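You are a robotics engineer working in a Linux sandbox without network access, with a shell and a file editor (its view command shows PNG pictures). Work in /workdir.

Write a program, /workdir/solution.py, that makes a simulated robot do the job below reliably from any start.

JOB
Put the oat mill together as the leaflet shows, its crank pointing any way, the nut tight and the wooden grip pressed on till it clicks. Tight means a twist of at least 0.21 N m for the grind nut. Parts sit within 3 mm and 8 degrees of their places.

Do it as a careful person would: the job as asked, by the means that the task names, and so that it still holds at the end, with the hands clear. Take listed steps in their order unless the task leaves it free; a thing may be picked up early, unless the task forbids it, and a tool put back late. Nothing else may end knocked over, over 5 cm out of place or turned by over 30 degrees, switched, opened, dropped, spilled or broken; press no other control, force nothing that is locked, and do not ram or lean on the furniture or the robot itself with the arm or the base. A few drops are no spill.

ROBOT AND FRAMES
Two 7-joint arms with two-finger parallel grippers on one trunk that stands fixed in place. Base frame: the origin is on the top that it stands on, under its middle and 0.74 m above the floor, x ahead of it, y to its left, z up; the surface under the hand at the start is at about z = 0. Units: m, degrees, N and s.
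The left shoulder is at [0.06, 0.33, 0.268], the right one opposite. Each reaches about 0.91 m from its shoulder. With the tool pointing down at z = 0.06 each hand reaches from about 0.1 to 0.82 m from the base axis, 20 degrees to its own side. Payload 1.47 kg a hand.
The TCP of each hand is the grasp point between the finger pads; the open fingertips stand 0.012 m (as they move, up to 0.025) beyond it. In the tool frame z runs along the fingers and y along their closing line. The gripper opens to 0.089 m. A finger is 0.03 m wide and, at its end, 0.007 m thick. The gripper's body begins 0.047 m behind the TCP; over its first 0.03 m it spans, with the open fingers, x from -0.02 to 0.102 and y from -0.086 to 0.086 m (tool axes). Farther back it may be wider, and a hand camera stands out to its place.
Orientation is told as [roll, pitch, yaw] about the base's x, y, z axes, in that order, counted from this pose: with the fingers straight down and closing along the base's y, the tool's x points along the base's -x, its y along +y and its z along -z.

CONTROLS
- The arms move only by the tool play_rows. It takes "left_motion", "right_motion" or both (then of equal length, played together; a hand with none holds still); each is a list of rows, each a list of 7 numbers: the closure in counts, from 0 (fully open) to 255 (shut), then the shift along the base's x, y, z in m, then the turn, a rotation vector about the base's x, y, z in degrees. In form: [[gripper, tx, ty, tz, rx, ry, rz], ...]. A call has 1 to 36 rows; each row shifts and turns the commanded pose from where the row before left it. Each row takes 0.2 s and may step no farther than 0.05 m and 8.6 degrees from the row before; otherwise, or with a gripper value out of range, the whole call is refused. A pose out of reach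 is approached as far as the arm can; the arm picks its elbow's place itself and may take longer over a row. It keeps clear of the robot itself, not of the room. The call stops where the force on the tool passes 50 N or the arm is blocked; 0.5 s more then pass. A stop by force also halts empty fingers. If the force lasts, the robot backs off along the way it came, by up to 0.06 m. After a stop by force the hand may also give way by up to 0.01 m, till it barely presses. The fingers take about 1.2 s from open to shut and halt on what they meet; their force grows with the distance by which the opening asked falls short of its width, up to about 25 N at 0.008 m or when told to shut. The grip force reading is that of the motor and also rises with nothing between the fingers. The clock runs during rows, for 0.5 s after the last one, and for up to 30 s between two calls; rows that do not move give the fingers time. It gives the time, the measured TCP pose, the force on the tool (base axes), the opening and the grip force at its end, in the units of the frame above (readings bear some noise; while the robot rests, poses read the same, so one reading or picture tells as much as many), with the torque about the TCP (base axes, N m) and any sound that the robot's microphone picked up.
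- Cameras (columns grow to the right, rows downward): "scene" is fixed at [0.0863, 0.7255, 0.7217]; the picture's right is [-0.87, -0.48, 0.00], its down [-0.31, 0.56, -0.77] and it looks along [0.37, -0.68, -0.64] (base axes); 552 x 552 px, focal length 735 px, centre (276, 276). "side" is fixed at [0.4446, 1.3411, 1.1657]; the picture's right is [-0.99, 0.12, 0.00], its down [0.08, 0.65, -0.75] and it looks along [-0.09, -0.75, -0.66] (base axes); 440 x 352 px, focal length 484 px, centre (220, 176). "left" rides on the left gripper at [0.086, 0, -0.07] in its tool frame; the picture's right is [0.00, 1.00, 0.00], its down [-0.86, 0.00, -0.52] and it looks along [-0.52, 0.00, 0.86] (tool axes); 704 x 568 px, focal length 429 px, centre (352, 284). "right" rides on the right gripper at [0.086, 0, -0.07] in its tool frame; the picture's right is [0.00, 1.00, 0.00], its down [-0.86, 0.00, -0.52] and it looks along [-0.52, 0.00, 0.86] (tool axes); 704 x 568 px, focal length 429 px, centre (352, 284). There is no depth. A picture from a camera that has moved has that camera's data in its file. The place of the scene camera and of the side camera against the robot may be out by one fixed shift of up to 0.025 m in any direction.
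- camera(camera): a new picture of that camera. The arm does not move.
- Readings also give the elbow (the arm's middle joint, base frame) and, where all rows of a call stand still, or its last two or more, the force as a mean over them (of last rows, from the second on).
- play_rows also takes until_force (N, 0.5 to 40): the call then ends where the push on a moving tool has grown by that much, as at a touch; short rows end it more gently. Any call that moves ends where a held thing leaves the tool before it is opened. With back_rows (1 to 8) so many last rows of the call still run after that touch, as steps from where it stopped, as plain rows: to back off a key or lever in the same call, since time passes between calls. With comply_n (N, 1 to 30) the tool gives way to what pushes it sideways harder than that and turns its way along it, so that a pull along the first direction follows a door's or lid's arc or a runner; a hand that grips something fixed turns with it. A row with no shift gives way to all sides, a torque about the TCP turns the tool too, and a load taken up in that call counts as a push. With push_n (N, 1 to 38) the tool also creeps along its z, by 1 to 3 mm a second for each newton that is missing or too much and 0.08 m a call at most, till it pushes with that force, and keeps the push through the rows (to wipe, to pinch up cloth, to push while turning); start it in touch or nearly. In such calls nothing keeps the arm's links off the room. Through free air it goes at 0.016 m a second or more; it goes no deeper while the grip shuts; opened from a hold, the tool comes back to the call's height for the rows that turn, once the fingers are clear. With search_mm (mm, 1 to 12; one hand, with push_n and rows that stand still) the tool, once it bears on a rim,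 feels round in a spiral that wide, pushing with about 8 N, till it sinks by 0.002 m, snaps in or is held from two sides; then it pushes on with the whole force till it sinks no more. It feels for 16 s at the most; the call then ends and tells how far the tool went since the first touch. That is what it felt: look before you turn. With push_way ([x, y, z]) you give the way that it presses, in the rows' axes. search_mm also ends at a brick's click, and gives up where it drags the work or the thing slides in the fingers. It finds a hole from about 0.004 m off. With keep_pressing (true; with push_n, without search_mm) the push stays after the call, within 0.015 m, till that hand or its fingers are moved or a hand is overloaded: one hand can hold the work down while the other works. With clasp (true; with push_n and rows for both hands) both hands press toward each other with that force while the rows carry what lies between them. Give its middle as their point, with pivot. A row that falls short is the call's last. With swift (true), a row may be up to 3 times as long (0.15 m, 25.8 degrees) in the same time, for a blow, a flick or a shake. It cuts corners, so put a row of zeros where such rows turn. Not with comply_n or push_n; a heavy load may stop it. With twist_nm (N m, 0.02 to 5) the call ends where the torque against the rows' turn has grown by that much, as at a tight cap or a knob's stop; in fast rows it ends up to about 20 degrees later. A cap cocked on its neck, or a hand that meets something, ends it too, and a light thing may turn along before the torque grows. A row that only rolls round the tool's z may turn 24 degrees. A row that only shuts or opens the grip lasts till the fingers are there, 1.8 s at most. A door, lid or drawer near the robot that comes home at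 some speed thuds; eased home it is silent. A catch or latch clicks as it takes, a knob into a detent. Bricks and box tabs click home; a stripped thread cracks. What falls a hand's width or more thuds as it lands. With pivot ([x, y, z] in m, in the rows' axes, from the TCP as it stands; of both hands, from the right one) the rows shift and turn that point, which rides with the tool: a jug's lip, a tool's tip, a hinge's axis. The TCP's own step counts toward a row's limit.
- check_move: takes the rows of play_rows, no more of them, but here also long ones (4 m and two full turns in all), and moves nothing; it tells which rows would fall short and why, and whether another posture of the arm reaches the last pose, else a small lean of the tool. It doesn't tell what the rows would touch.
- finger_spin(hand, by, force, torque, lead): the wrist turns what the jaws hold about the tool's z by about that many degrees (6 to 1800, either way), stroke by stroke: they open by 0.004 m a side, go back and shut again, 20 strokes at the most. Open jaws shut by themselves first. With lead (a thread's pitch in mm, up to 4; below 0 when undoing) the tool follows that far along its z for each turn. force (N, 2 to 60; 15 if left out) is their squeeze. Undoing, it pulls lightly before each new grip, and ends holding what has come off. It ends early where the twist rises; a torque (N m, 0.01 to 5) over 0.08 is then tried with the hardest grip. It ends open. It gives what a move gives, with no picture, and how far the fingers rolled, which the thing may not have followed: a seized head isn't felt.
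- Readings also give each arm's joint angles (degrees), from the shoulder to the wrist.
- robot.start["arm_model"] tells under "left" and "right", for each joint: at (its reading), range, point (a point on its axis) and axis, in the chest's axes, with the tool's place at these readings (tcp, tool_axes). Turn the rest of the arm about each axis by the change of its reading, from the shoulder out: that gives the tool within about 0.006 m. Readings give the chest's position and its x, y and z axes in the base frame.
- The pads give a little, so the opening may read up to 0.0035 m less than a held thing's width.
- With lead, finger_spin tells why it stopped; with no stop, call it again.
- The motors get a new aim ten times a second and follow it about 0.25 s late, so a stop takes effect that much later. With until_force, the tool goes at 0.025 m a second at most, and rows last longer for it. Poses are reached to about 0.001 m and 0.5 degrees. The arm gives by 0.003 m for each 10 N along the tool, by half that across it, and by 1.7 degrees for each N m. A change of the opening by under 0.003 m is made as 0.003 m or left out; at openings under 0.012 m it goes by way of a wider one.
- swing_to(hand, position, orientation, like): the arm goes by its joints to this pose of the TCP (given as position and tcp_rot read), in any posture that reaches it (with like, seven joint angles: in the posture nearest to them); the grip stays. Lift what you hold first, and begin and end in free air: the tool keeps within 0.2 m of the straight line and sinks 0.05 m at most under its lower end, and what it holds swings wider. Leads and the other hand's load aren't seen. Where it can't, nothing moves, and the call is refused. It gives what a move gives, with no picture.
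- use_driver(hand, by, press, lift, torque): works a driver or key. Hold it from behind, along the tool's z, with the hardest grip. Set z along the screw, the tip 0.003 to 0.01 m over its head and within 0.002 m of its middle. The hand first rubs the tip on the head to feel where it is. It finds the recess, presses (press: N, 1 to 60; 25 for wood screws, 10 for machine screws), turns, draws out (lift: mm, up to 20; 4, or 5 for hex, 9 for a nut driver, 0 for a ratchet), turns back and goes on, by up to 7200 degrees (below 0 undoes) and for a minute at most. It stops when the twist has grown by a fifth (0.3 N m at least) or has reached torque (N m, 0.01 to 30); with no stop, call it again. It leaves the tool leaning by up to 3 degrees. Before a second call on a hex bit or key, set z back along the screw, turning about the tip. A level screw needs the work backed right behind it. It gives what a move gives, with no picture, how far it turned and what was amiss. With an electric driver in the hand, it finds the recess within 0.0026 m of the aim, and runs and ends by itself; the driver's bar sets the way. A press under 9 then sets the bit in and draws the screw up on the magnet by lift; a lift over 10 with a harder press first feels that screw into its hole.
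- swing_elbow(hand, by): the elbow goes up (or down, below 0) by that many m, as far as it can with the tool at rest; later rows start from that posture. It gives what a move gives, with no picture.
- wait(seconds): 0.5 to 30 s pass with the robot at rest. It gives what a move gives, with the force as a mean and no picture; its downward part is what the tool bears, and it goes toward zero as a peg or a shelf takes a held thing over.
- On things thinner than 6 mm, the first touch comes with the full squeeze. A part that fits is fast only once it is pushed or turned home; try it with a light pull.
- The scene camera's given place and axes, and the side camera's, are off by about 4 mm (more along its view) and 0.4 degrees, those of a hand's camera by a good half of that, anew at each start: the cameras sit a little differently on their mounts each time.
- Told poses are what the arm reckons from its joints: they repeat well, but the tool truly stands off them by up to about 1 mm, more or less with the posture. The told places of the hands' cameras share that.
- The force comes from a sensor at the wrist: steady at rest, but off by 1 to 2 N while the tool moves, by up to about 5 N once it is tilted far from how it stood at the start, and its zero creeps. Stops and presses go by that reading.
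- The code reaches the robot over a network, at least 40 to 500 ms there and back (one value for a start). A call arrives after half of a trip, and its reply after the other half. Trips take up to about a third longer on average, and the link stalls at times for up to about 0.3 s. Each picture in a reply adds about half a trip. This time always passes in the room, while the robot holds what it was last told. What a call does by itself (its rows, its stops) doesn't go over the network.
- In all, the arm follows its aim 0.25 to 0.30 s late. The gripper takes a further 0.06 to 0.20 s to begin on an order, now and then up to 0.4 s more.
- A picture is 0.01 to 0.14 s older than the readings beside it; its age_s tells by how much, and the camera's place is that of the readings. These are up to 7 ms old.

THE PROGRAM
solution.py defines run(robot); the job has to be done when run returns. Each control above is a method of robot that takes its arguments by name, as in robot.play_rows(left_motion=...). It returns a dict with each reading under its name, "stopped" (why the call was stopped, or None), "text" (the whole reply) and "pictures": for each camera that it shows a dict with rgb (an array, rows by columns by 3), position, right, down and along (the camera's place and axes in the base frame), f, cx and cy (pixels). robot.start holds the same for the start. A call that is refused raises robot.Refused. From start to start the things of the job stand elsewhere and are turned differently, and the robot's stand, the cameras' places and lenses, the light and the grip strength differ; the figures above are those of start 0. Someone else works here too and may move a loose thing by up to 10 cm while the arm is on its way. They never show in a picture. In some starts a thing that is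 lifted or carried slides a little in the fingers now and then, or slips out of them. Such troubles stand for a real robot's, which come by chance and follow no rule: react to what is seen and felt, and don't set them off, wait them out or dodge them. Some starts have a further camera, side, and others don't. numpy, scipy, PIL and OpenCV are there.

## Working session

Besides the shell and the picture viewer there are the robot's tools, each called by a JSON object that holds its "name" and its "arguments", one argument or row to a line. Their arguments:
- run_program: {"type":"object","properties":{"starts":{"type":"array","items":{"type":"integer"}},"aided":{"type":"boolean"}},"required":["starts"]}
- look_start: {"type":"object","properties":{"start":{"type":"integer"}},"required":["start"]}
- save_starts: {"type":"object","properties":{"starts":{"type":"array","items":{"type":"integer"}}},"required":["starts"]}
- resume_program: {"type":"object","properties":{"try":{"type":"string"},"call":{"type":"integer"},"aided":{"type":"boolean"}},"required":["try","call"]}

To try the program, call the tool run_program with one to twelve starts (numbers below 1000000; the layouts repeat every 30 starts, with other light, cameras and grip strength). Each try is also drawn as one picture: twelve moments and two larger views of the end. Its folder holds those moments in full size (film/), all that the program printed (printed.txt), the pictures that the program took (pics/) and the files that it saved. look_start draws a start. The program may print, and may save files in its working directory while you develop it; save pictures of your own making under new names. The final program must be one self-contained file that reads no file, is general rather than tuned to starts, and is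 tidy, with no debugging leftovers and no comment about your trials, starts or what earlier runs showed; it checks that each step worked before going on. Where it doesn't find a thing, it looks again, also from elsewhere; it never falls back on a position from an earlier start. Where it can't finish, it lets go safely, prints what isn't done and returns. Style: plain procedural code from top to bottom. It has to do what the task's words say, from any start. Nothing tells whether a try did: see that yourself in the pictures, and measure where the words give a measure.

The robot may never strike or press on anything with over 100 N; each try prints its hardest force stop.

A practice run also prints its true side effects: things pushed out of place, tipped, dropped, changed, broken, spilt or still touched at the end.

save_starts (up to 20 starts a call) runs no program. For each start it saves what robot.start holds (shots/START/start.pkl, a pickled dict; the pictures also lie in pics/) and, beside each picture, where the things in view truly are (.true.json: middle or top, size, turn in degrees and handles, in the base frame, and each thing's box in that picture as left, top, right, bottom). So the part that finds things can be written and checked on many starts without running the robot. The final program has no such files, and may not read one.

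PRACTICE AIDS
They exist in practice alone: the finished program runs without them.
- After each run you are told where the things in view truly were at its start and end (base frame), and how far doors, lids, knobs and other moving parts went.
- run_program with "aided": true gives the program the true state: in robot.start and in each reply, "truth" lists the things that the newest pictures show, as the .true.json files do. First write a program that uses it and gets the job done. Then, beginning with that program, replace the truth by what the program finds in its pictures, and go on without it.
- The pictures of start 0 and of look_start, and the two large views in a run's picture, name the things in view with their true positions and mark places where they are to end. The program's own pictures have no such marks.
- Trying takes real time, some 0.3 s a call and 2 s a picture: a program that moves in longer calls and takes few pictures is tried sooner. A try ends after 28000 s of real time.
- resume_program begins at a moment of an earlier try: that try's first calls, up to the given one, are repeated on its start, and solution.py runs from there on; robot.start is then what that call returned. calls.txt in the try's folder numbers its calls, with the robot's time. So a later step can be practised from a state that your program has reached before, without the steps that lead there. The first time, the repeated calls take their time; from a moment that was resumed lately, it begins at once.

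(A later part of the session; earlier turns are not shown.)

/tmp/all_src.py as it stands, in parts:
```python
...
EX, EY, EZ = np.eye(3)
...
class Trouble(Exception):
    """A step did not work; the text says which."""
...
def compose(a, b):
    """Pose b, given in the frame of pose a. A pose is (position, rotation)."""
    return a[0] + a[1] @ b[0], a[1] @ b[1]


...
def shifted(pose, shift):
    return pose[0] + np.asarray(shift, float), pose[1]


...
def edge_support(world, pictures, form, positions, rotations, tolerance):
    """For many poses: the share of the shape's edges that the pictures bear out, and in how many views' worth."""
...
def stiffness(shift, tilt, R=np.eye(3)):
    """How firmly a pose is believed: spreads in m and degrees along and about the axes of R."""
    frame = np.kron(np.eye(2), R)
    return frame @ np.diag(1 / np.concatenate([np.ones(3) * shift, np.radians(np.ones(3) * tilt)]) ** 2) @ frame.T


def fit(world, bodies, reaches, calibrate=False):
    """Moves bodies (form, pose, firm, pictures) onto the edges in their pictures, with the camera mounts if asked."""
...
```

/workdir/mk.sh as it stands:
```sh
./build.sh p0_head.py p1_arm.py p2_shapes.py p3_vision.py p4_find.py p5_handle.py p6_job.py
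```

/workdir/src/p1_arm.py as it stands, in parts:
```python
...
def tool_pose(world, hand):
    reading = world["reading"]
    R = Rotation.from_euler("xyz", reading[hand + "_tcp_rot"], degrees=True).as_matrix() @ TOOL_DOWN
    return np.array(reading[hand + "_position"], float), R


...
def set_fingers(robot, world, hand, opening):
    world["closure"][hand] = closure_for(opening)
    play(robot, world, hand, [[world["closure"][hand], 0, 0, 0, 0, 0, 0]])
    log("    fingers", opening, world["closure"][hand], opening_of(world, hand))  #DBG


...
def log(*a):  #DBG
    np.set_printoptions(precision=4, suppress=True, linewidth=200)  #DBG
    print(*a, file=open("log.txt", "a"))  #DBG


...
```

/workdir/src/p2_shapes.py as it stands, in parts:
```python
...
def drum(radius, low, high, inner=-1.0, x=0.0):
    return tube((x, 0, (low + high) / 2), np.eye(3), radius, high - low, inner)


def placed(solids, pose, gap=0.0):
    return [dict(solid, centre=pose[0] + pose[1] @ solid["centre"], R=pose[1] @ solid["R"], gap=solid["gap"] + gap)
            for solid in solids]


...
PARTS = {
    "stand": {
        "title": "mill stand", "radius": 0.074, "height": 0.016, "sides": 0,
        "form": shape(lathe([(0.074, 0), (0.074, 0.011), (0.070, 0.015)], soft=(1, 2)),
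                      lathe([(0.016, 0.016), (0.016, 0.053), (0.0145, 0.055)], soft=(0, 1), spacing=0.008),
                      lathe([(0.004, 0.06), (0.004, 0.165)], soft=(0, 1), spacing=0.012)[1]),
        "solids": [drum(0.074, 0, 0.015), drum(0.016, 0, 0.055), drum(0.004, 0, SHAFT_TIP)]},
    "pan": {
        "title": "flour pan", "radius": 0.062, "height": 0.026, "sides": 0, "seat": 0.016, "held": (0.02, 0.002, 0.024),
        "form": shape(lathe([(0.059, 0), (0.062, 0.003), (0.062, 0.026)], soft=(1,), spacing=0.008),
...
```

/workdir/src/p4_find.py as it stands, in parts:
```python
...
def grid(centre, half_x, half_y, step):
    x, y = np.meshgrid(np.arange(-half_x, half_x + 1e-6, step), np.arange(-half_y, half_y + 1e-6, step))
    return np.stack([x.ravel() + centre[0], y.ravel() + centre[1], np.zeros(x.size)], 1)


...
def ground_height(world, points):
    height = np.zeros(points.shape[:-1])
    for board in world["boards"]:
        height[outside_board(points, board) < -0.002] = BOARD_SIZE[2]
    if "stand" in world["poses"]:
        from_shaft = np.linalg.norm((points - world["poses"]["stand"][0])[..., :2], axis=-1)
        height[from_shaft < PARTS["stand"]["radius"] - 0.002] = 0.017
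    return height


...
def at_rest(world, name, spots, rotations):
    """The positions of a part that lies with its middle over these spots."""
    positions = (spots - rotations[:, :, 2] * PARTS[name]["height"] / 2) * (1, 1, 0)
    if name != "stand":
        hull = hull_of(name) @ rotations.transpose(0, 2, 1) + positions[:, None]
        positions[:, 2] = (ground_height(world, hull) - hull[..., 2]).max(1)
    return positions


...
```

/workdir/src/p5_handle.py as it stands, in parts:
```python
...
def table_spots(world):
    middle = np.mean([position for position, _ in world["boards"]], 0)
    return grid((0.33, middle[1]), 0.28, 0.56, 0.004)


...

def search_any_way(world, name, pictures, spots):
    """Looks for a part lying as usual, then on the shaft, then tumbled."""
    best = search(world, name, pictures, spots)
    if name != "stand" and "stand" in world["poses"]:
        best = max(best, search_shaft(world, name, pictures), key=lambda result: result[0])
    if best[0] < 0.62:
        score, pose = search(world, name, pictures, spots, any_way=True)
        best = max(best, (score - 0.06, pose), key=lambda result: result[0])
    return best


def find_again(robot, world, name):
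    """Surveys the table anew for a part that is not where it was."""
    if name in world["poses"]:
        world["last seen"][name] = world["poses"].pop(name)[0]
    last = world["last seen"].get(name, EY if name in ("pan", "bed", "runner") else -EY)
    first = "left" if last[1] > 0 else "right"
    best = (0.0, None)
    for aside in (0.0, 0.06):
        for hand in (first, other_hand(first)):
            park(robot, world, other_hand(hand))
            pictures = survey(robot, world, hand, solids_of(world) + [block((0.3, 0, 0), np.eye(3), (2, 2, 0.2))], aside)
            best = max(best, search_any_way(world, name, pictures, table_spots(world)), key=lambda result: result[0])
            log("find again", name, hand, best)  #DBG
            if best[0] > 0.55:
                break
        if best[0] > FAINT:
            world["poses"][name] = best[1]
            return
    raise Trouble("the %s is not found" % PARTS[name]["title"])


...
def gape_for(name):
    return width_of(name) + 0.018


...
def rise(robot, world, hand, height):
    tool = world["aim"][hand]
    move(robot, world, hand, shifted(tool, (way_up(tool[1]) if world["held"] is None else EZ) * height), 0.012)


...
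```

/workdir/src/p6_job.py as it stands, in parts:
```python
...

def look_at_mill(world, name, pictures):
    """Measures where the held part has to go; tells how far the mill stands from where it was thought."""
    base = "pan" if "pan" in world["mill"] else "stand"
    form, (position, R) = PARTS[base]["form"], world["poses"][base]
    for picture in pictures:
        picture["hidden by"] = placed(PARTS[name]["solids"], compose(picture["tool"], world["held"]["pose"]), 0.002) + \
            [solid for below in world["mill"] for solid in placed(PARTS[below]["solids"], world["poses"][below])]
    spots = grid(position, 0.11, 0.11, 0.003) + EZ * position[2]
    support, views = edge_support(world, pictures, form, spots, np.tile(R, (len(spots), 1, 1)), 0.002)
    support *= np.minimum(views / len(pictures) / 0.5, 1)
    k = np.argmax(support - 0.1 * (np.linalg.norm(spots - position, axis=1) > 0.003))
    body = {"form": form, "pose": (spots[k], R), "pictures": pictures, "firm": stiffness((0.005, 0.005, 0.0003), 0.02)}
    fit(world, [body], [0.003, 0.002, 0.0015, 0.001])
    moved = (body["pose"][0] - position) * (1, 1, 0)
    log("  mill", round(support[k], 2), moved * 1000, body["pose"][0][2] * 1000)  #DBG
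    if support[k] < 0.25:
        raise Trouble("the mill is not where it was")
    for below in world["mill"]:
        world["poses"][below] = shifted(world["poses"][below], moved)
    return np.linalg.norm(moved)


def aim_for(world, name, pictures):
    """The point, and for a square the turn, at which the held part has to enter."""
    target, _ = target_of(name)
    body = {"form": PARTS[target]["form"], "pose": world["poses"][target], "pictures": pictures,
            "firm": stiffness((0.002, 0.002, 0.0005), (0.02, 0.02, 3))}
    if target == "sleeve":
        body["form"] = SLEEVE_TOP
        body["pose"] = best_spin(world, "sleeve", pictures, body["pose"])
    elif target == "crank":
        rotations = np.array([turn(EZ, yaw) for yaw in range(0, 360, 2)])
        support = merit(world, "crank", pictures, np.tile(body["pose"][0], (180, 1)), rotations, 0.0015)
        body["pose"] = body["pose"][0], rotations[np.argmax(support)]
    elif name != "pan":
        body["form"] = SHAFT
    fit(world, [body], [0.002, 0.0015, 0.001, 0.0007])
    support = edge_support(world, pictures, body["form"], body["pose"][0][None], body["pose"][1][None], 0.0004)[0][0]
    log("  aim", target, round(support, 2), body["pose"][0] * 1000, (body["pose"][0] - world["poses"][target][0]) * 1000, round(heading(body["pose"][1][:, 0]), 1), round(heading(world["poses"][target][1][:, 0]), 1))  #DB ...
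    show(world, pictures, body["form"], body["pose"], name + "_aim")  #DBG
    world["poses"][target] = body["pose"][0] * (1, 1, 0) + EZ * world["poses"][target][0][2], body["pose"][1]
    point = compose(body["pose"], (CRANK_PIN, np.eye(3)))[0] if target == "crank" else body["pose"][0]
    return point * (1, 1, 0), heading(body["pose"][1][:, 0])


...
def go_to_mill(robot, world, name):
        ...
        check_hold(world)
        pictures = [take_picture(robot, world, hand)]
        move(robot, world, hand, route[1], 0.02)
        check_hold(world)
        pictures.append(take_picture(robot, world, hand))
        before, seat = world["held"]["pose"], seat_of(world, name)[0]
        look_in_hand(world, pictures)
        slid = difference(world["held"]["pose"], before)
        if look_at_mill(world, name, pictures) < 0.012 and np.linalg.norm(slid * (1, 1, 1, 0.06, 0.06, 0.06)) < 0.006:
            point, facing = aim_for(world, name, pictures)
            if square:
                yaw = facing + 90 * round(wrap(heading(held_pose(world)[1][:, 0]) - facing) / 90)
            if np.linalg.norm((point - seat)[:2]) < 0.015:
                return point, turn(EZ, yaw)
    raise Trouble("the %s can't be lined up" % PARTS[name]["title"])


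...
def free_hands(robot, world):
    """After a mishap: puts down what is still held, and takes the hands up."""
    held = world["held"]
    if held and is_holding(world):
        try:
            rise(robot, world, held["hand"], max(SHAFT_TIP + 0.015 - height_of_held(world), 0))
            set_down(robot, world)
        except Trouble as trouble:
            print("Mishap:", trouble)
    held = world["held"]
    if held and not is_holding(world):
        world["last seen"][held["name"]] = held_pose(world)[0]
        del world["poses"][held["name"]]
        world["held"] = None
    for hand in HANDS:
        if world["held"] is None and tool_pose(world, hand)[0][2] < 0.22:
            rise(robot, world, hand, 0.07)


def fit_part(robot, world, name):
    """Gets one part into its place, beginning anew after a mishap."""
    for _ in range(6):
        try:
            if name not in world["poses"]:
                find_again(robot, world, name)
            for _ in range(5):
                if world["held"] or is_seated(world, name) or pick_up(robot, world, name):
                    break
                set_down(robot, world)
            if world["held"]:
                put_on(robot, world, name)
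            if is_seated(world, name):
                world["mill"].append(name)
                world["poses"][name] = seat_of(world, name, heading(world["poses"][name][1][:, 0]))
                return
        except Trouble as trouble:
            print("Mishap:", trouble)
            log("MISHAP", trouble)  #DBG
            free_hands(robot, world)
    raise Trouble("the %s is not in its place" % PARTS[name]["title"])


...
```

```bash
cd /workdir && grep -v "^survey\|^flat\|posture\|mounts" runs/013_start7/log.txt | sed -n 108,220p | cut -c1-200 | sed 's/the force on the tool changed by as much as was asked; the commanded pose now lies on the row.s line, as far along as the tool got/TOUCH/'; grep -n "left the tool" runs/012_start7/log.txt | cut -c1-150;  grep -B8 "MISHAP the flour pan is not" runs/012_start7/log.txt | cut -c1-150
```

```text
    move miss [ -0.3   0.8 -13.5  -0.1  -0.2  -0.1] stopped in row 5 (left hand): the held thing left the tool; the commanded pose is now the 
  lifted 0.002 [ 0.1  0.4 -0.1]
MISHAP the flour pan is not in the fingers
    move miss [-0.4  0.7 -0.1 -0.1 -0.2 -0.1] None
  picture 21 left t 200.8
  picture 22 left t 203.3
  picture 23 left t 206.5
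find again pan left (np.float64(0.7285349227950615), (array([0.2119, 0.0216, 0.    ]), array([[ 1.    ,  0.0001,  0.    ],
       [-0.0001,  1.    ,  0.    ],
       [-0.    , -0.    ,  1.    ]])))
 grasp pan left (195, -30) direct True 3.3 of 416
    fingers 0.0887 0 0.0884
  picture 24 left t 216.2
  look at pan 0.9 [210.8541  21.779    0.2538] [0.0001 0.0002 1.    ] -0.0 moved [-1.0886  0.1936  0.2387]
    move miss [-0.4 -0.2  0.2  0.1 -0.2 -0. ] None
  picture 25 left t 221.7
  look at pan 0.91 [210.6914  21.8799   0.3693] [-0.0001  0.0001  1.    ] -0.0 moved [-0.165   0.0997  0.1156]
    move miss [ 0.  -0.   0.4  0.1 -0.2 -0. ] None
    move miss [ 0.3  0.1 -0.2  0.1 -0.2 -0. ] None
    move miss [ 0.   0.4 -0.2  0.1 -0.2 -0. ] None
  picture 26 left t 229.9
  at grasp None 0.91 [ 0.1  0.4 -0.1]
    fingers 0 255 0.0392
  closed 0.0392 [0.2 0.5 0.1] hold [ 1.1745  0.     36.1673] was y 0.2849962479601273
    move miss [-0.2  0.8 -0.4 -0.   0.1  0. ] None
    move miss [  0.1  -0.1 -24.4  -0.1  -0.    0.1] stopped in row 4 (left hand): the held thing left the tool; the commanded pose is now the 
  lifted 0.002 [-0.2  0.7  0.2]
MISHAP the flour pan is not in the fingers
    move miss [-0.1  0.3  0.1 -0.   0.1  0. ] None
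  picture 27 left t 240.1
  picture 28 left t 242.4
  picture 29 left t 245.6
find again pan left (np.float64(0.7260001854774176), (array([0.2109, 0.023 , 0.    ]), array([[ 1.,  0., -0.],
       [-0.,  1.,  0.],
       [ 0., -0.,  1.]])))
 grasp pan left (195, -30) direct True 3.3 of 415
    fingers 0.0887 0 0.0888
  picture 30 left t 255.4
  look at pan 0.89 [210.0803  22.4608   0.1357] [0.     0.0001 1.    ] -0.0 moved [-0.7757 -0.5438  0.092 ]
    move miss [-0.6  0.6  0.6  0.1  0.   0.1] None
  picture 31 left t 260.7
  look at pan 0.91 [209.8428  22.6396   0.2731] [-0.0001  0.0002  1.    ] -0.0 moved [-0.2391  0.1798  0.1375]
    move miss [ 0.2  0.4  0.6  0.  -0.1  0.1] None
    move miss [-0.2  0.4  0.5  0.  -0.1  0.1] None
    move miss [ 0.4  0.4 -0.1  0.  -0.1  0.1] None
  picture 32 left t 268.6
  at grasp None 0.91 [-0.3  0.4  0.1]
    fingers 0 255 0.0388
  closed 0.0388 [-0.1  0.6  0.8] hold [ 1.0684  0.     36.4506] was y 0.2160672665981675
    move miss [ 0.4  0.9  0.8  0.1 -0.2  0.1] None
    move miss [-0.   0.6 -0.4  0.1 -0.2  0.2] None
  lifted 0.0388 [-0.1  0.9 -2.1]
  fitting room 0.0058 lean -29.9
  picture 33 left t 277.8
    move miss [ 0.5  0.7  0.2  0.  -0.1 -0.2] None
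  picture 34 left t 279.6
  in hand 1 0.83 [0.2172 0.1972 0.2617] [ 0.1042  0.2118 -0.3264]
  in hand 5 0.83 [0.2096 0.1938 0.2696] [ 0.0975  0.2095 -0.3332]
  mill 0.85 [ 1.1929 -0.0421  0.    ] 0.28784213379548007
  aim stand 0.77 [437.623    0.3376   0.339 ] [-0.0366 -0.1431  0.0727] 0.0 0.0
    move miss [-0.5  0.1  0.3  0.1 -0.2  0.2] None
    move miss [ 0.4 -0.   0.9 -0.  -0.3  0.1] None
    lower 0.1149 None [-0.4  0.7 -2.2] [437.9387   0.7992  59.3938]
    move miss [-0.1  0.7 -0.1 -0.  -0.2  0.2] None
    lower 0.011 None [-0.2  0.6 -1.9] [437.4387   0.5992  46.1938]
    lower 0.0262 None [-0.1  0.5 -2. ] [437.4387   0.8992  20.1938]
    lower 0.0062 stopped in row 5 (left hand): TOUCH [-0.2  0.6 -1.7] [437.
    lower 0.0046 stopped in row 3 (left hand): TOUCH [-0.5  0.6 -1.9] [437.
    lower 0.0046 stopped in row 3 (left hand): TOUCH [-0.2  0.8 -2.1] [437.
    move miss [-0.2  0.4 -0.3 -0.   0.   0.2] None
  fitting room 0.006 lean -30.1
  picture 35 left t 309.1
    move miss [-0.1  0.4 -0.3 -0.1 -0.2  0. ] None
  picture 36 left t 310.8
  in hand 1 0.56 [-0.3351  0.3261  0.7955] [ 0.3301 -1.3325  0.4326]
  in hand 5 0.76 [-1.2263  0.4472  2.5131] [ 0.0392 -1.7265  0.054 ]
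  mill 0.78 [-0.6339  0.2663 -0.    ] 0.1605390460391868
  aim stand 0.68 [437.1432   0.5209   0.0514] [ 0.1541 -0.083  -0.2149] 0.0 0.0
    move miss [ 0.   0.8  0.3 -0.2 -0.2 -0.2] None
    move miss [-0.1  0.9 -0.2 -0.1 -0.3 -0.2] None
    lower 0.1137 None [ 0.   0.6 -2. ] [437.3357   0.5819  61.8102]
    move miss [-0.3  0.2  0.2 -0.1 -0.3 -0.2] None
    lower 0.011 stopped in row 10 (left hand): the held thing left the tool; the commanded pose is now the measured one [ 1.  -0.1 -2.2] [437.5008   0.2249  50.9426]
MISHAP the flour pan is not in the fingers
    move miss [-1.9  0.7 -4.6  0.3 -0.3 -0.4] None
swing off stopped (left hand): the held thing left the tool; the commanded pose is now the measured one [ 17.9302  -6.605   -5.0915 111.8787  25.9658  82.8476  -9.2065] [ 24.    9.1   0.6 106.3  21.5 
  picture 37 left t 331.6
  picture 38 left t 334.0
  picture 39 left t 337.0
find again pan left (np.float64(0.5887851284944177), (array([0.4381, 0.017 , 0.043 ]), array([[-1., -0., -0.],
       [-0.,  1.,  0.],
       [ 0.,  0., -1.]])))
MISHAP the flour pan is out of reach
MISHAP the flour pan is out of reach
147:    lower 0.02 stopped in row 1 (left hand): the held thing left the tool; the commanded pose is now the measured one [ 0.2  0.5 -0.2] [210.2872  
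```

```bash
cd /workdir && python3 - <<'E'
s=open('src/p2_shapes.py').read()
s=s.replace('"seat": 0.016,','"seat": 0.018,').replace('drum(0.074, 0, 0.015)','drum(0.074, 0, 0.018)')
open('src/p2_shapes.py','w').write(s)
s=open('src/p4_find.py').read()
s=s.replace('''height[from_shaft < PARTS["stand"]["radius"] - 0.002] = 0.017''','''height[from_shaft < PARTS["stand"]["radius"] - 0.004] = 0.018 + 0.002 * ("pan" in world["mill"])''')
open('src/p4_find.py','w').write(s)

s=open('src/p6_job.py').read()
a=s.index('def look_at_mill'); b=s.index('def aim_for')
s=s[:a]+s[b:]
s=s.replace('''        if look_at_mill(world, name, pictures) < 0.012 and''','''        for picture in pictures:
            picture["hidden by"] = placed(PARTS[name]["solids"], compose(picture["tool"], world["held"]["pose"]), 0.002) + mill_solids(world)
        moved = look_at_mill(world, pictures)
        if moved is None:
            raise Trouble("the mill is not where it was")
        if moved < 0.012 and''')
s=s.replace('''        del world["poses"][held["name"]]
        world["held"] = None
''','''        del world["poses"][held["name"]]
        world["held"] = None
        set_fingers(robot, world, held["hand"], gape_for(held["name"]))
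''')
s=s.replace('''            rise(robot, world, hand, 0.07)
''','''            rise(robot, world, hand, 0.22 - tool_pose(world, hand)[0][2])
''').replace('tool_pose(world, hand)[0][2] < 0.22:','tool_pose(world, hand)[0][2] < 0.2:')
s=s.replace('''    for _ in range(6):
        try:''','''    for _ in range(9):
        try:''')
open('src/p6_job.py','w').write(s)

s=open('src/p5_handle.py').read()
s=s.replace('''def search_any_way(''','''def mill_solids(world):
    return [solid for name in world["mill"] for solid in placed(PARTS[name]["solids"], world["poses"][name])]


def look_at_mill(world, pictures):
    """Brings the mill's place up to date; tells how far it has moved, or None if it isn't seen."""
    base = "pan" if "pan" in world["mill"] else "stand"
    form, (position, R) = PARTS[base]["form"], world["poses"][base]
    spots = grid(position, 0.111, 0.111, 0.003) + EZ * position[2]
    support, views = edge_support(world, pictures, form, spots, np.tile(R, (len(spots), 1, 1)), 0.002)
    support *= np.minimum(views / min(len(pictures), 2) / 0.5, 1)
    k = np.argmax(support - 0.1 * (np.linalg.norm(spots - position, axis=1) > 0.003))
    body = {"form": form, "pose": (spots[k], R), "pictures": pictures, "firm": stiffness((0.005, 0.005, 0.0003), 0.02)}
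    fit(world, [body], [0.003, 0.002, 0.0015, 0.001])
    moved = (body["pose"][0] - position) * (1, 1, 0)
    log("  mill", round(support[k], 2), moved * 1000, body["pose"][0][2] * 1000)  #DBG
    if support[k] < 0.3:
        return None
    for name in world["mill"]:
        world["poses"][name] = shifted(world["poses"][name], moved)
    return np.linalg.norm(moved)


def search_any_way(''')
s=s.replace('''            best = max(best, search_any_way(world, name, pictures, table_spots(world)), key''','''            if name != "stand":
                look_at_mill(world, pictures)
            best = max(best, search_any_way(world, name, pictures, table_spots(world)), key''')
open('src/p5_handle.py','w').write(s)
E
cat > lg.sh <<'E'
#!/bin/bash
# lg.sh RUN : condensed log
d=$(ls -d /workdir/runs/$(printf %03d $1)_*${2:+start$2})
grep -v "^survey\|^flat\|posture\|mounts\|move miss.*None$\|fingers\|DUMP" $d/log.txt | sed 's/the force on the tool changed by as much as was asked; the commanded pose now lies on the row.s line, as far along as the tool got/TOUCH/; s/stopped in row \([0-9]*\) ([a-z]* hand)/r\1/; s/; the commanded pose is now the.*one//; s/  */ /g' | cut -c1-${W:-170}
E
chmod +x lg.sh; ./mk.sh
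```

```text
(no output)
```

{"name": "run_program", "arguments": {
  "starts": [7]
}}

```text
start 7: the program ran to its end; ended at 751 s after 410 calls; force stops 0; side effects: mill nut is still touched; picture: runs/014_start7/film.png
truly, at the start (base frame, m): mill stand middle [0.436, 0.001, 0.085], turned -4.0 degrees; flour pan middle [0.433, 0.24, 0.023], turned -170.0 degrees; grey bed stone middle [0.241, 0.278, 0.009], turned 1.0 degrees; square drive sleeve middle [0.467, -0.336, 0.044], turned -82.0 degrees; beige runner stone middle [0.318, 0.305, 0.021], turned -90.0 degrees; copper hopper middle [0.298, -0.355, 0.026], turned -10.0 degrees; black crank middle [0.45, -0.216, 0.033], turned -82.0 degrees; white collar middle [0.298, -0.217, 0.015], turned -25.0 degrees; grind nut middle [0.241, -0.24, 0.008], turned 77.0 degrees; wooden grip middle [0.4, -0.273, 0.023], turned 85.0 degrees; parts board middle [0.383, -0.277, 0.013], turned -82.0 degrees; parts board middle [0.393, 0.275, 0.005], turned -90.0 degrees; oat mill leaflet middle [0.637, -0.027, 0.133], turned -90.0 degrees
truly, at the end (base frame, m): mill stand middle [0.436, 0.001, 0.085], turned -4.0 degrees; flour pan middle [0.437, 0.001, 0.031], turned 74.0 degrees; grey bed stone middle [0.436, 0.001, 0.065], turned 61.0 degrees; square drive sleeve middle [0.437, 0.0, 0.108], turned -36.0 degrees; beige runner stone middle [0.437, 0.0, 0.085], turned 55.0 degrees; copper hopper middle [0.437, 0.0, 0.112], turned 144.0 degrees; black crank middle [0.461, -0.017, 0.141], turned -36.0 degrees; white collar middle [0.437, 0.001, 0.149], turned 38.0 degrees; grind nut middle [0.441, 0.001, 0.178], turned 68.0 degrees; wooden grip middle [0.395, -0.271, 0.023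], turned 154.0 degrees; oat mill leaflet middle [0.637, -0.027, 0.133], turned -90.0 degrees; parts board middle [0.393, 0.275, 0.005], turned -90.0 degrees; parts board middle [0.383, -0.277, 0.013], turned -82.0 degrees
```

```bash
cd /workdir && ./lg.sh 14 | grep -v "picture\|at grasp" | sed -n 1,200p
```

```text
===== pan t 18.1
 grasp pan left (240, 30) direct True 2.68 of 439
 look at pan 0.92 [433.6911 239.2813 10.1597] [ 0. -0. 1.] -0.0 moved [-0.387 -1.1389 0.1165]
 look at pan 0.9 [433.7192 239.2682 10.4121] [0. 0.0001 1. ] -0.0 moved [ 0.0281 -0.012 0.2524]
 closed 0.0388 [-0.3 0.4 0.9] hold [-15.3968 0. 36.1772] was y -0.29372092286061857
 lifted 0.0388 [-0.2 0.2 -2.2]
 fitting room 0.0034 lean 29.9
 in hand 1 0.74 [-0.5009 0.4803 0.6307] [ 0.3837 0.8027 -0.3363]
 in hand 5 0.8 [-2.164 0.7677 1.0687] [ 0.4898 -1.3864 -1.1381]
 mill 0.43 [-1.0488 -0.2793 0. ] 0.29662144131037704
 aim stand 0.19 [436.2544 0.3016 0.2686] [-0.1513 -0.0255 -0.0079] 0.0 0.0
 lower 0.1134 None [ 0. 0.2 -1.1] [436.0042 -0.0797 61.9583]
 lower 0.011 r8: TOUCH [-0.1 0.1 -1.9] [436.2042 0.5203 52.5583]
 search t: 95.3
left_position: [0.4335, 0.0018, 0.0543]
left_tcp_rot: [1.1, 32.5, 177.4]
left_force: [-6.5, -3.2, 4.3]
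left_mean force: [-1.4, 0.76, 4.6]
left_torque: [0.08, -0.1, -0.05]
left_grip_width: 0.0384
left_grip_force: 27.3
left_joint angles: [36.6, 15.9, 6.3, 134.0, -81.4, 21.1, 115.0]
left_elbow: [0.161, 0.2481, 0.5349]
right_position: [0.3198, -0.3408, 0.3269]
right_tcp_rot: [0.0, 18.2, 100.0] [438.6174 0.0835 13.4699]
 lower -0.0025 r1: TOUCH [-0.2 0.1 -2.3] [437.9935 0.3983 13.5499]
 look at pan 0.68 [436.0324 0.3029 14.8923] [0.0003 0.0008 1. ] 0.0 moved [-1.7371 -0.3225 1.3463]
 grasp pan left (0, -40) direct False 8.06 of 82
 look at pan 0.52 [474.3531 -96.5059 36.4986] [0.6011 0.0123 0.7991] -0.0 moved [ 46.1307 -96.6599 18.9947]
 grasp pan right (180, 30) direct True 2.7 of 127
 look at pan 0.63 [436.5902 0.8645 17.271 ] [0.0038 0.0035 1. ] -0.0 moved [-45.5278 97.2564 -16.616 ]
 grasp pan left (270, -30) direct True 3.3 of 113
 look at pan 0.54 [436.8223 0.1113 17.7481] [ 0.0036 -0.0046 1. ] 0.0 moved [ 0.2298 -0.8584 0.4771]
 look at pan 0.65 [437.2406 0.1801 18.2888] [ 0.0005 -0.0004 1. ] 0.0 moved [0.3779 0.1227 0.5409]
 closed 0.0384 [ 0.5 -1.2 2.9] hold [ 1.785 -0. 35.9324] was y -0.19886341819658204
 lifted 0.0384 [-0.2 0.3 -2.1]
 fitting room 0.0047 lean -30.0
 in hand 1 0.1 [ 0.946 0.3018 -0.0694] [-0.0192 0.499 -0.0095]
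 in hand 5 0.87 [1.6412 0.2802 3.0347] [ 0.0933 0.0431 -0.0609]
 mill 0.77 [-0.148 0.2928 -0. ] 0.2551508147157702
 aim stand 0.74 [436.1199 0.6074 0.2335] [ 0.0135 0.0131 -0.043 ] 0.0 0.0
 lower 0.1137 None [-0.1 0.4 -1.7] [435.7415 0.41 61.4 ]
 lower 0.011 None [-0.1 0.5 -1.6] [436.3602 0.3758 47.1008]
 lower 0.0251 None [ 0.3 0.4 -2.1] [435.9415 0.31 21.8 ]
 lower 0.0058 r6: TOUCH [ 0.3 0.6 -1.8] [435.6415 0.11 18.6 ]
 look at pan 0.51 [435.9418 0.7006 16.8293] [-0.002 -0.0007 1. ] 0.0 moved [ 0.2649 0.5374 -1.7707]
===== bed t 182.0
 grasp bed left (15, 25) direct True 2.15 of 255
 look at bed 0.97 [242.0182 278.1322 0.0022] [-0. -0. 1.] 0.0 moved [ 0.5316 0.2094 -0.0521]
 look at bed 0.99 [241.8961 278.3243 -0.0605] [-0. -0. 1.] 0.0 moved [-0.1222 0.1921 -0.0626]
 closed 0.0544 [0.1 0.2 0.5] hold [-9.5879 0. 26.1519] was y -0.09848742432022606
 lifted 0.0544 [ 0.3 0.3 -1.3]
 fitting room 0.0069 lean 29.9
 in hand 1 0.8 [-0.3348 0.3379 0.9132] [-0.0112 -0.4772 0.0735]
 in hand 5 0.84 [-1.3373 0.3539 1.3124] [-0.1235 -2.2039 0.2972]
 mill 0.8 [0.9682 0.492 0. ] 18.065107205919137
 aim stand 0.64 [436.9454 1.4076 0.2927] [-0.1428 0.3083 0.0162] 0.0 0.0
 lower 0.011 None [ 0. 0.3 -1. ] [436.8346 1.0916 161.7387]
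 lower 0.1027 None [ 0.1 0. -0.9] [436.1257 1.6946 59.7387]
 lower 0.0067 r7: TOUCH [0.1 0.7 0.1] [436.3257 1.6946 54.9387]
 look at bed 0.73 [436.7057 1.2518 55.5278] [-0.001 -0.0005 1. ] -0.0 moved [ 0.3617 -0.4598 0.5891]
===== sleeve t 229.5
 grasp sleeve right (90, 0) direct True 0.36 of 78
 look at sleeve 0.95 [ 466.5326 -336.4245 9.9897] [-0. 0. 1.] 4.1 moved [-0.2422 0.7009 -0.0442]
 look at sleeve 0.97 [ 466.4963 -336.13 10.0137] [0. 0. 1.] 6.3 moved [-0.0351 0.2944 0.024 ]
 closed 0.014 [-0.1 -0.4 -0.2] hold [ 0.4326 0. 68.1888] was y 0.010176027310238034
 lifted 0.014 [ 0.2 -0.4 -0.9]
 fitting room 0.004 lean -0.1
 in hand 1 0.93 [-0.0035 0.4624 0.0032] [ 0.102 -0.0666 0.8445]
 in hand 5 0.93 [ 0.0675 0.463 -0.1424] [ 0.1002 -0.1494 0.7863]
 mill 0.48 [-0.4556 -2.2502 -0. ] 17.584146299553957
 aim stand 0.42 [436.6345 -0.1381 -0.0906] [ 0.1448 0.7045 -0.3672] 0.0 0.0
 lower 0.011 None [-0.1 -0.4 -0.8] [436.3461 0.1452 162.1073]
 lower 0.0851 None [ 0.1 -0.5 -0.7] [436.3461 0.2452 78.0073]
 lower 0.007 r8: TOUCH [ 0.2 -0.8 0.5] [436.3461 0.2452 74.0073]
 look at sleeve 0.67 [436.6399 -0.0114 73.2426] [ 0.0013 -0.0006 1. ] 55.8 moved [ 0.3336 -0.2053 -0.7647]
===== runner t 281.8
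 grasp runner left (270, 25) direct True 1.41 of 445
 look at runner 1.01 [318.8176 304.4322 10.011 ] [-0. 0. 1.] 1.2 moved [ 0.4761 -0.4962 -0.0782]
 look at runner 1.01 [318.7292 304.475 10.0099] [0. 0. 1.] 0.7 moved [-0.0883 0.0427 -0.001 ]
 closed 0.056 [-0.1 0.6 0.1] hold [-4.283 0. 28.443] was y 0.4772597844733828
 lifted 0.056 [-0.3 0.3 -1.6]
 fitting room 0.0056 lean 25.0
 in hand 1 0.84 [-0.8661 0.2795 0.8255] [-1.4179 0.3892 3.0649]
 in hand 5 0.84 [-1.1082 0.2738 0.9923] [-1.6929 0.1692 3.7127]
 mill 0.44 [ 0.1724 0.5134 -0. ] 17.868966268647238
 aim sleeve 0.79 [436.6673 0.1091 72.9479] [-0.1397 -0.2662 -0.0521] 60.6 55.8
 lower 0.0296 None [ 0. 0.6 -1.3] [437.0059 -0.3443 145.7843]
 lower 0.011 None [-0.1 0.7 -1.1] [437.1177 -0.0506 131.8843]
 lower 0.0549 r18: TOUCH [-1.5 1.4 0.6] [437.5574 -0.3669 88.3884]
 lower 0.0114 r2: TOUCH [-0.4 0.5 0.2] [436.9858 -0.8021 88.1451]
 lower 0.0111 r3: TOUCH [-1.4 1.4 1. ] [437.0078 -0.757 88.0582]
 fitting room 0.0046 lean 24.6
 in hand 1 0.79 [-0.313 -0.2673 0.437 ] [-0.8375 -0.0256 1.705 ]
 in hand 5 0.81 [-0.4956 -0.3076 0.6944] [-0.8413 -0.0426 1.7697]
 mill 0.45 [ 0.2518 0.3386 -0. ] 17.885901478489718
 aim sleeve 0.78 [436.6465 0.3797 73.0802] [-0.2726 -0.068 0.0802] 59.3 60.6
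 lower 0.0287 None [-0.2 0.5 -0.7] [436.7701 0.0991 145.743 ]
 lower 0.011 None [-0.7 0.5 -1.3] [437.117 0.177 131.843]
 lower 0.0548 r18: TOUCH [-1. 1.4 0.6] [437.5062 -0.4685 87.6311]
 lower 0.0106 r3: TOUCH [-1.2 1.3 1. ] [437.1261 -0.3868 87.6177]
 lower 0.0106 r3: TOUCH [-1.4 1.5 0.7] [437.1514 -0.5552 87.6053]
 fitting room 0.0045 lean 24.6
 in hand 1 0.75 [-0.2642 0.196 -0.5043] [ 0.7921 -0.6849 -1.609 ]
 in hand 5 0.76 [-0.2812 0.1934 -0.5657] [ 0.8149 -0.9435 -1.6189]
 mill 0.45 [ 0.1574 -0.4304 -0. ] 17.83217792812616
 aim sleeve 0.78 [436.7843 -0.5785 73.5658] [-0.0196 -0.5278 0.5658] 61.1 59.3
 lower 0.029 None [-0.2 0.8 -1.2] [437.5967 -0.3624 145.5912]
 lower 0.011 None [-0.3 0.1 -1.1] [437.0967 -0.2624 132.1912]
 lower 0.0552 r18: TOUCH [-0.7 0.1 -0.4] [437.2115 -1.1165 87.0926]
 lower 0.0101 r3: TOUCH [-1.1 0.5 -0.4] [436.901 -1.531 86.5534]
 lower 0.0096 None [ 0. -0.1 -1.7] [437.0225 -1.5855 77.3662]
 lower 0.0064 r6: TOUCH [-0.6 0.3 0. ] [437.001 -1.431 74.6534]
 look at runner 0.8 [437.5352 0.0387 76.8575] [ 0.0009 -0.0035 1. ] 53.7 moved [0.5757 1.4117 2.2041]
 grasp runner left (180, 30) direct True 1.26 of 358
 look at runner 0.81 [437.4104 0.1073 76.9359] [ 0.0008 -0.0009 1. ] 56.8 moved [-0.1251 0.0975 0.0784]
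 look at runner 0.82 [436.9322 -0.0546 74.9444] [-0.003 -0.005 1. ] 53.2 moved [-0.5202 -0.2078 -1.9916]
 closed 0.056 [-0.4 0.9 0.2] hold [-5.2031 0. 27.0403] was y 0.028792145083444964
 lifted 0.056 [-0.1 0.7 -1.5]
 fitting room 0.006 lean 30.1
 in hand 1 0.89 [-0.9017 0.6287 0.4772] [ 2.3202 0.2444 -3.8073]
 in hand 5 0.9 [-1.3568 0.6353 0.6501] [ 2.3774 -0.4265 -3.7962]
 mill 0.41 [ 0.185 1.0745 -0. ] 17.866787055166512
 aim sleeve 0.77 [437.0413 0.8057 73.1563] [0.0721 0.3097 0.1563] 55.3 61.1
 lower 0.0293 None [-0.3 0.7 -1.1] [437.363 1.2305 145.3719]
 lower 0.011 None [ 0. 0.6 -1.3] [437.763 1.1305 131.6719]
 lower 0.0547 None [ 0.2 0.3 -1.1] [437.163 0.6305 75.7719]
 lower 0.0048 r5: TOUCH [0.3 1. 0.4] [437.2331 0.5942 74.5864]
 look at runner 0.78 [437.3545 0.8297 73.7124] [-0.0007 -0.0035 1. ] 57.0 moved [ 0.1465 0.1769 -0.874 ]
===== hopper t 439.4
 grasp hopper right (30, 10) direct True 0.82 of 452
 look at hopper 0.94 [ 296.802 -355.2515 9.9644] [0. 0. 1.] -10.1 moved [-0.7671 0.7431 -0.044 ]
 look at hopper 0.87 [ 297.512 -355.2174 9.8696] [0.0001 0. 1. ] -11.0 moved [ 0.7115 0.0345 -0.0947]
 closed 0.058 [0. 0.1 1.3] hold [-3.9062 0. 34.9608] was y 0.10372940003028353
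 lifted 0.058 [ 0.1 0.3 -1. ]
 fitting room 0.0082 lean 10.2
 in hand 1 0.85 [ 0.4957 0.6859 -0.4114] [ 0.0529 0.6362 -0.0986]
 in hand 5 0.85 [ 0.6147 0.6994 -0.5124] [ 0.0401 0.6946 -0.0829]
 mill 0.54 [-0.2569 0.1362 -0. ] 17.942073157679776
 aim sleeve 0.56 [437.0988 0.0375 73.1194] [ 0.3144 -0.9044 0.1194] 53.0 55.3
 lower 0.0282 None [-0.1 -0.5 -1.3] [437.17 -0.3182 146.4588]
 lower 0.011 None [ 0.3 -0.3 -1. ] [437.17 -0.6182 131.8588]
 lower 0.0329 None [ 0.1 -0.4 -1.1] [437.07 -0.3182 99.1588]
 lower 0.0062 r6: TOUCH [-0.5 -0.2 0.5] [437.43 -0.2256 96.6628]
 look at hopper 0.76 [437.0526 0.87 95.0346] [-0.0009 -0.0049 1. ] 57.1 moved [-0.4095 1.0015 -1.6284]
===== crank t 514.1
 grasp crank right (180, 0) direct True 0.96 of 33
 look at crank 0.82 [ 445.8657 -188.707 20.0059] [ 0. -0. 1.] -82.5 moved [-0.8024 -0.4462 -0.0682]
 look at crank 0.86 [ 445.8805 -188.7179 20.0635] [-0. -0. 1.] -82.5 moved [ 0.0147 -0.0109 0.0575]
 closed 0.032 [-0.4 -0.3 0.8] hold [-0.1842 0. 28.7495] was y 0.1848472509021759
 lifted 0.032 [-0.3 0. -0.4]
 fitting room 0.0042 lean 0.0
swing off None [ 30.7637 -0.4496 14.9661 120.0604 0.1349 60.3739 82.5072] [ 14.3 -0.8 31.6 120.3 0.2 60.2 82.5]
 in hand 1 0.73 [-0.136 1.0166 -0.0741] [-0.0255 -0.4699 -0.3277]
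 in hand 5 0.73 [-0.1771 1.0163 -0.0342] [-0.0238 -0.5221 -0.3279]
 mill 0.44 [-0.0536 -0.1964 -0. ] 17.75847646581627
 aim sleeve 0.69 [436.8944 -1.0691 73.2562] [-0.1508 -0.9102 0.2562] 53.4 53.0
 lower 0.0283 None [-0.2 -0.3 -0.3] [437.3451 -1.5422 146.5246]
 lower 0.011 None [-0.3 -0.3 -0.3] [436.9451 -1.4422 131.9246]
 lower 0.0069 r7: TOUCH [-0.2 -0.1 0.8] [437.1451 -1.0422 128.6246]
 look at crank 0.47 [436.598 0.5747 125.4692] [-0.0012 -0.0062 1. ] -38.8 moved [-0.5524 1.5422 -3.1556]
===== collar t 550.7
 grasp collar right (60, 5) direct True 2.26 of 336
 look at collar 0.91 [ 298.1469 -217.1328 10.0131] [-0. -0. 1.] -0.0 moved [ 0.2769 0.3656 -0.0078]
 look at collar 0.93 [ 297.3709 -217.3412 9.9655] [-0. -0. 1.] -0.0 moved [-0.776 -0.2084 -0.0475]
 closed 0.024 [-0.4 -0.1 0.5] hold [-0.3931 0. 27.6075] was y 0.5276141751253127
 lifted 0.024 [-1. 0. 0.7]
 fitting room 0.0028 lean 5.1
 in hand 1 0.58 [0.3012 0.946 0.2314] [ 0.0381 -0.1033 -0.0134]
 in hand 5 0.59 [-0.4142 0.9076 0.9367] [ 0.054 -0.9465 -0.1068]
 mill 0.55 [-0.0166 -0.0802 -0. ] 17.677882922754545
 aim stand 0.49 [436.4844 0.3036 0.0806] [-0.5896 -0.9141 -0.1959] 0.0 0.0
 lower 0.011 None [-0.4 -0.5 0.5] [436.6081 0.4423 162.1631]
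 lower 0.0152 r6: TOUCH [-0.4 -0.3 0.4] [436.0081 0.3423 150.2631]
 lower 0.0093 r10: TOUCH [-0.2 -0.1 1.1] [436.2081 0.5423 143.8631]
 look at collar 0.75 [436.7477 0.2456 145.5407] [ 0.0006 -0.0004 1. ] 0.0 moved [ 0.5386 -0.2907 1.6776]
 grasp collar left (255, 0) direct True 2.13 of 480
 look at collar 0.67 [437.1108 0.2822 145.9086] [ 0.0012 -0.0006 1. ] -0.0 moved [0.3656 0.0358 0.3679]
 look at collar 0.7 [436.9775 0.4511 144.9802] [0.0016 0.0006 1. ] 0.0 moved [-0.1313 0.174 -0.9285]
 closed 0.022 [-1.5 0.5 0.4] hold [ 0.2813 0. 27.7215] was y -0.28327737930011754
 lifted 0.022 [-0.1 0.6 0. ]
 fitting room 0.0031 lean 0.3
 in hand 1 0.41 [-0.2523 0.429 0.152 ] [ 0.0312 0.4569 -0.0734]
 in hand 5 0.38 [-1.2317 0.3544 -2.4473] [ 0.0365 1.3749 -0.1614]
 mill 0.5 [ 0.362 -0.5056 -0. ] 17.99116916048558
 aim stand 0.64 [436.9198 -0.2001 1.457 ] [0.0733 0.0019 1.1805] 0.0 0.0
 lower 0.011 None [-0.3 0.9 1. ] [436.3185 -0.4088 162.0257]
 lower 0.015 None [0.1 1. 0.1] [436.4768 -0.2838 147.0251]
 lower 0.006 None [-0.7 1.3 2.8] [436.8185 -0.4088 142.5257]
 look at collar 0.74 [436.8694 0.0152 145.8384] [ 0.0002 -0.0001 1. ] -0.0 moved [0.0468 0.4357 3.3127]
 grasp collar left (240, 0) direct True 2.13 of 480
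 look at collar 0.67 [436.9346 0.0042 146.2796] [0.0001 0.0004 1. ] 0.0 moved [ 0.065 -0.0088 0.4412]
 look at collar 0.71 [436.977 0.0264 146.0402] [0.0003 0.0003 1. ] 0.0 moved [ 0.0432 0.0215 -0.2394]
 closed 0.0224 [0.2 1. 0.4] hold [-0.04 0. 27.6602] was y -0.15823538389242442
 lifted 0.0224 [0.2 0.5 0.2]
 fitting room 0.0031 lean -0.1
 in hand 1 0.58 [0.8906 0.1717 0.3042] [ 0.0194 1.425 -0.1036]
 in hand 5 0.63 [-0.1745 0.2057 2.0519] [ 0.0572 2.8694 -0.6276]
 mill 0.49 [ 0.2664 0.288 -0. ] 17.783515471423925
 aim stand 0.66 [436.7472 0.0727 0.9812] [-0.4389 -0.0151 0.7047] 0.0 0.0
```

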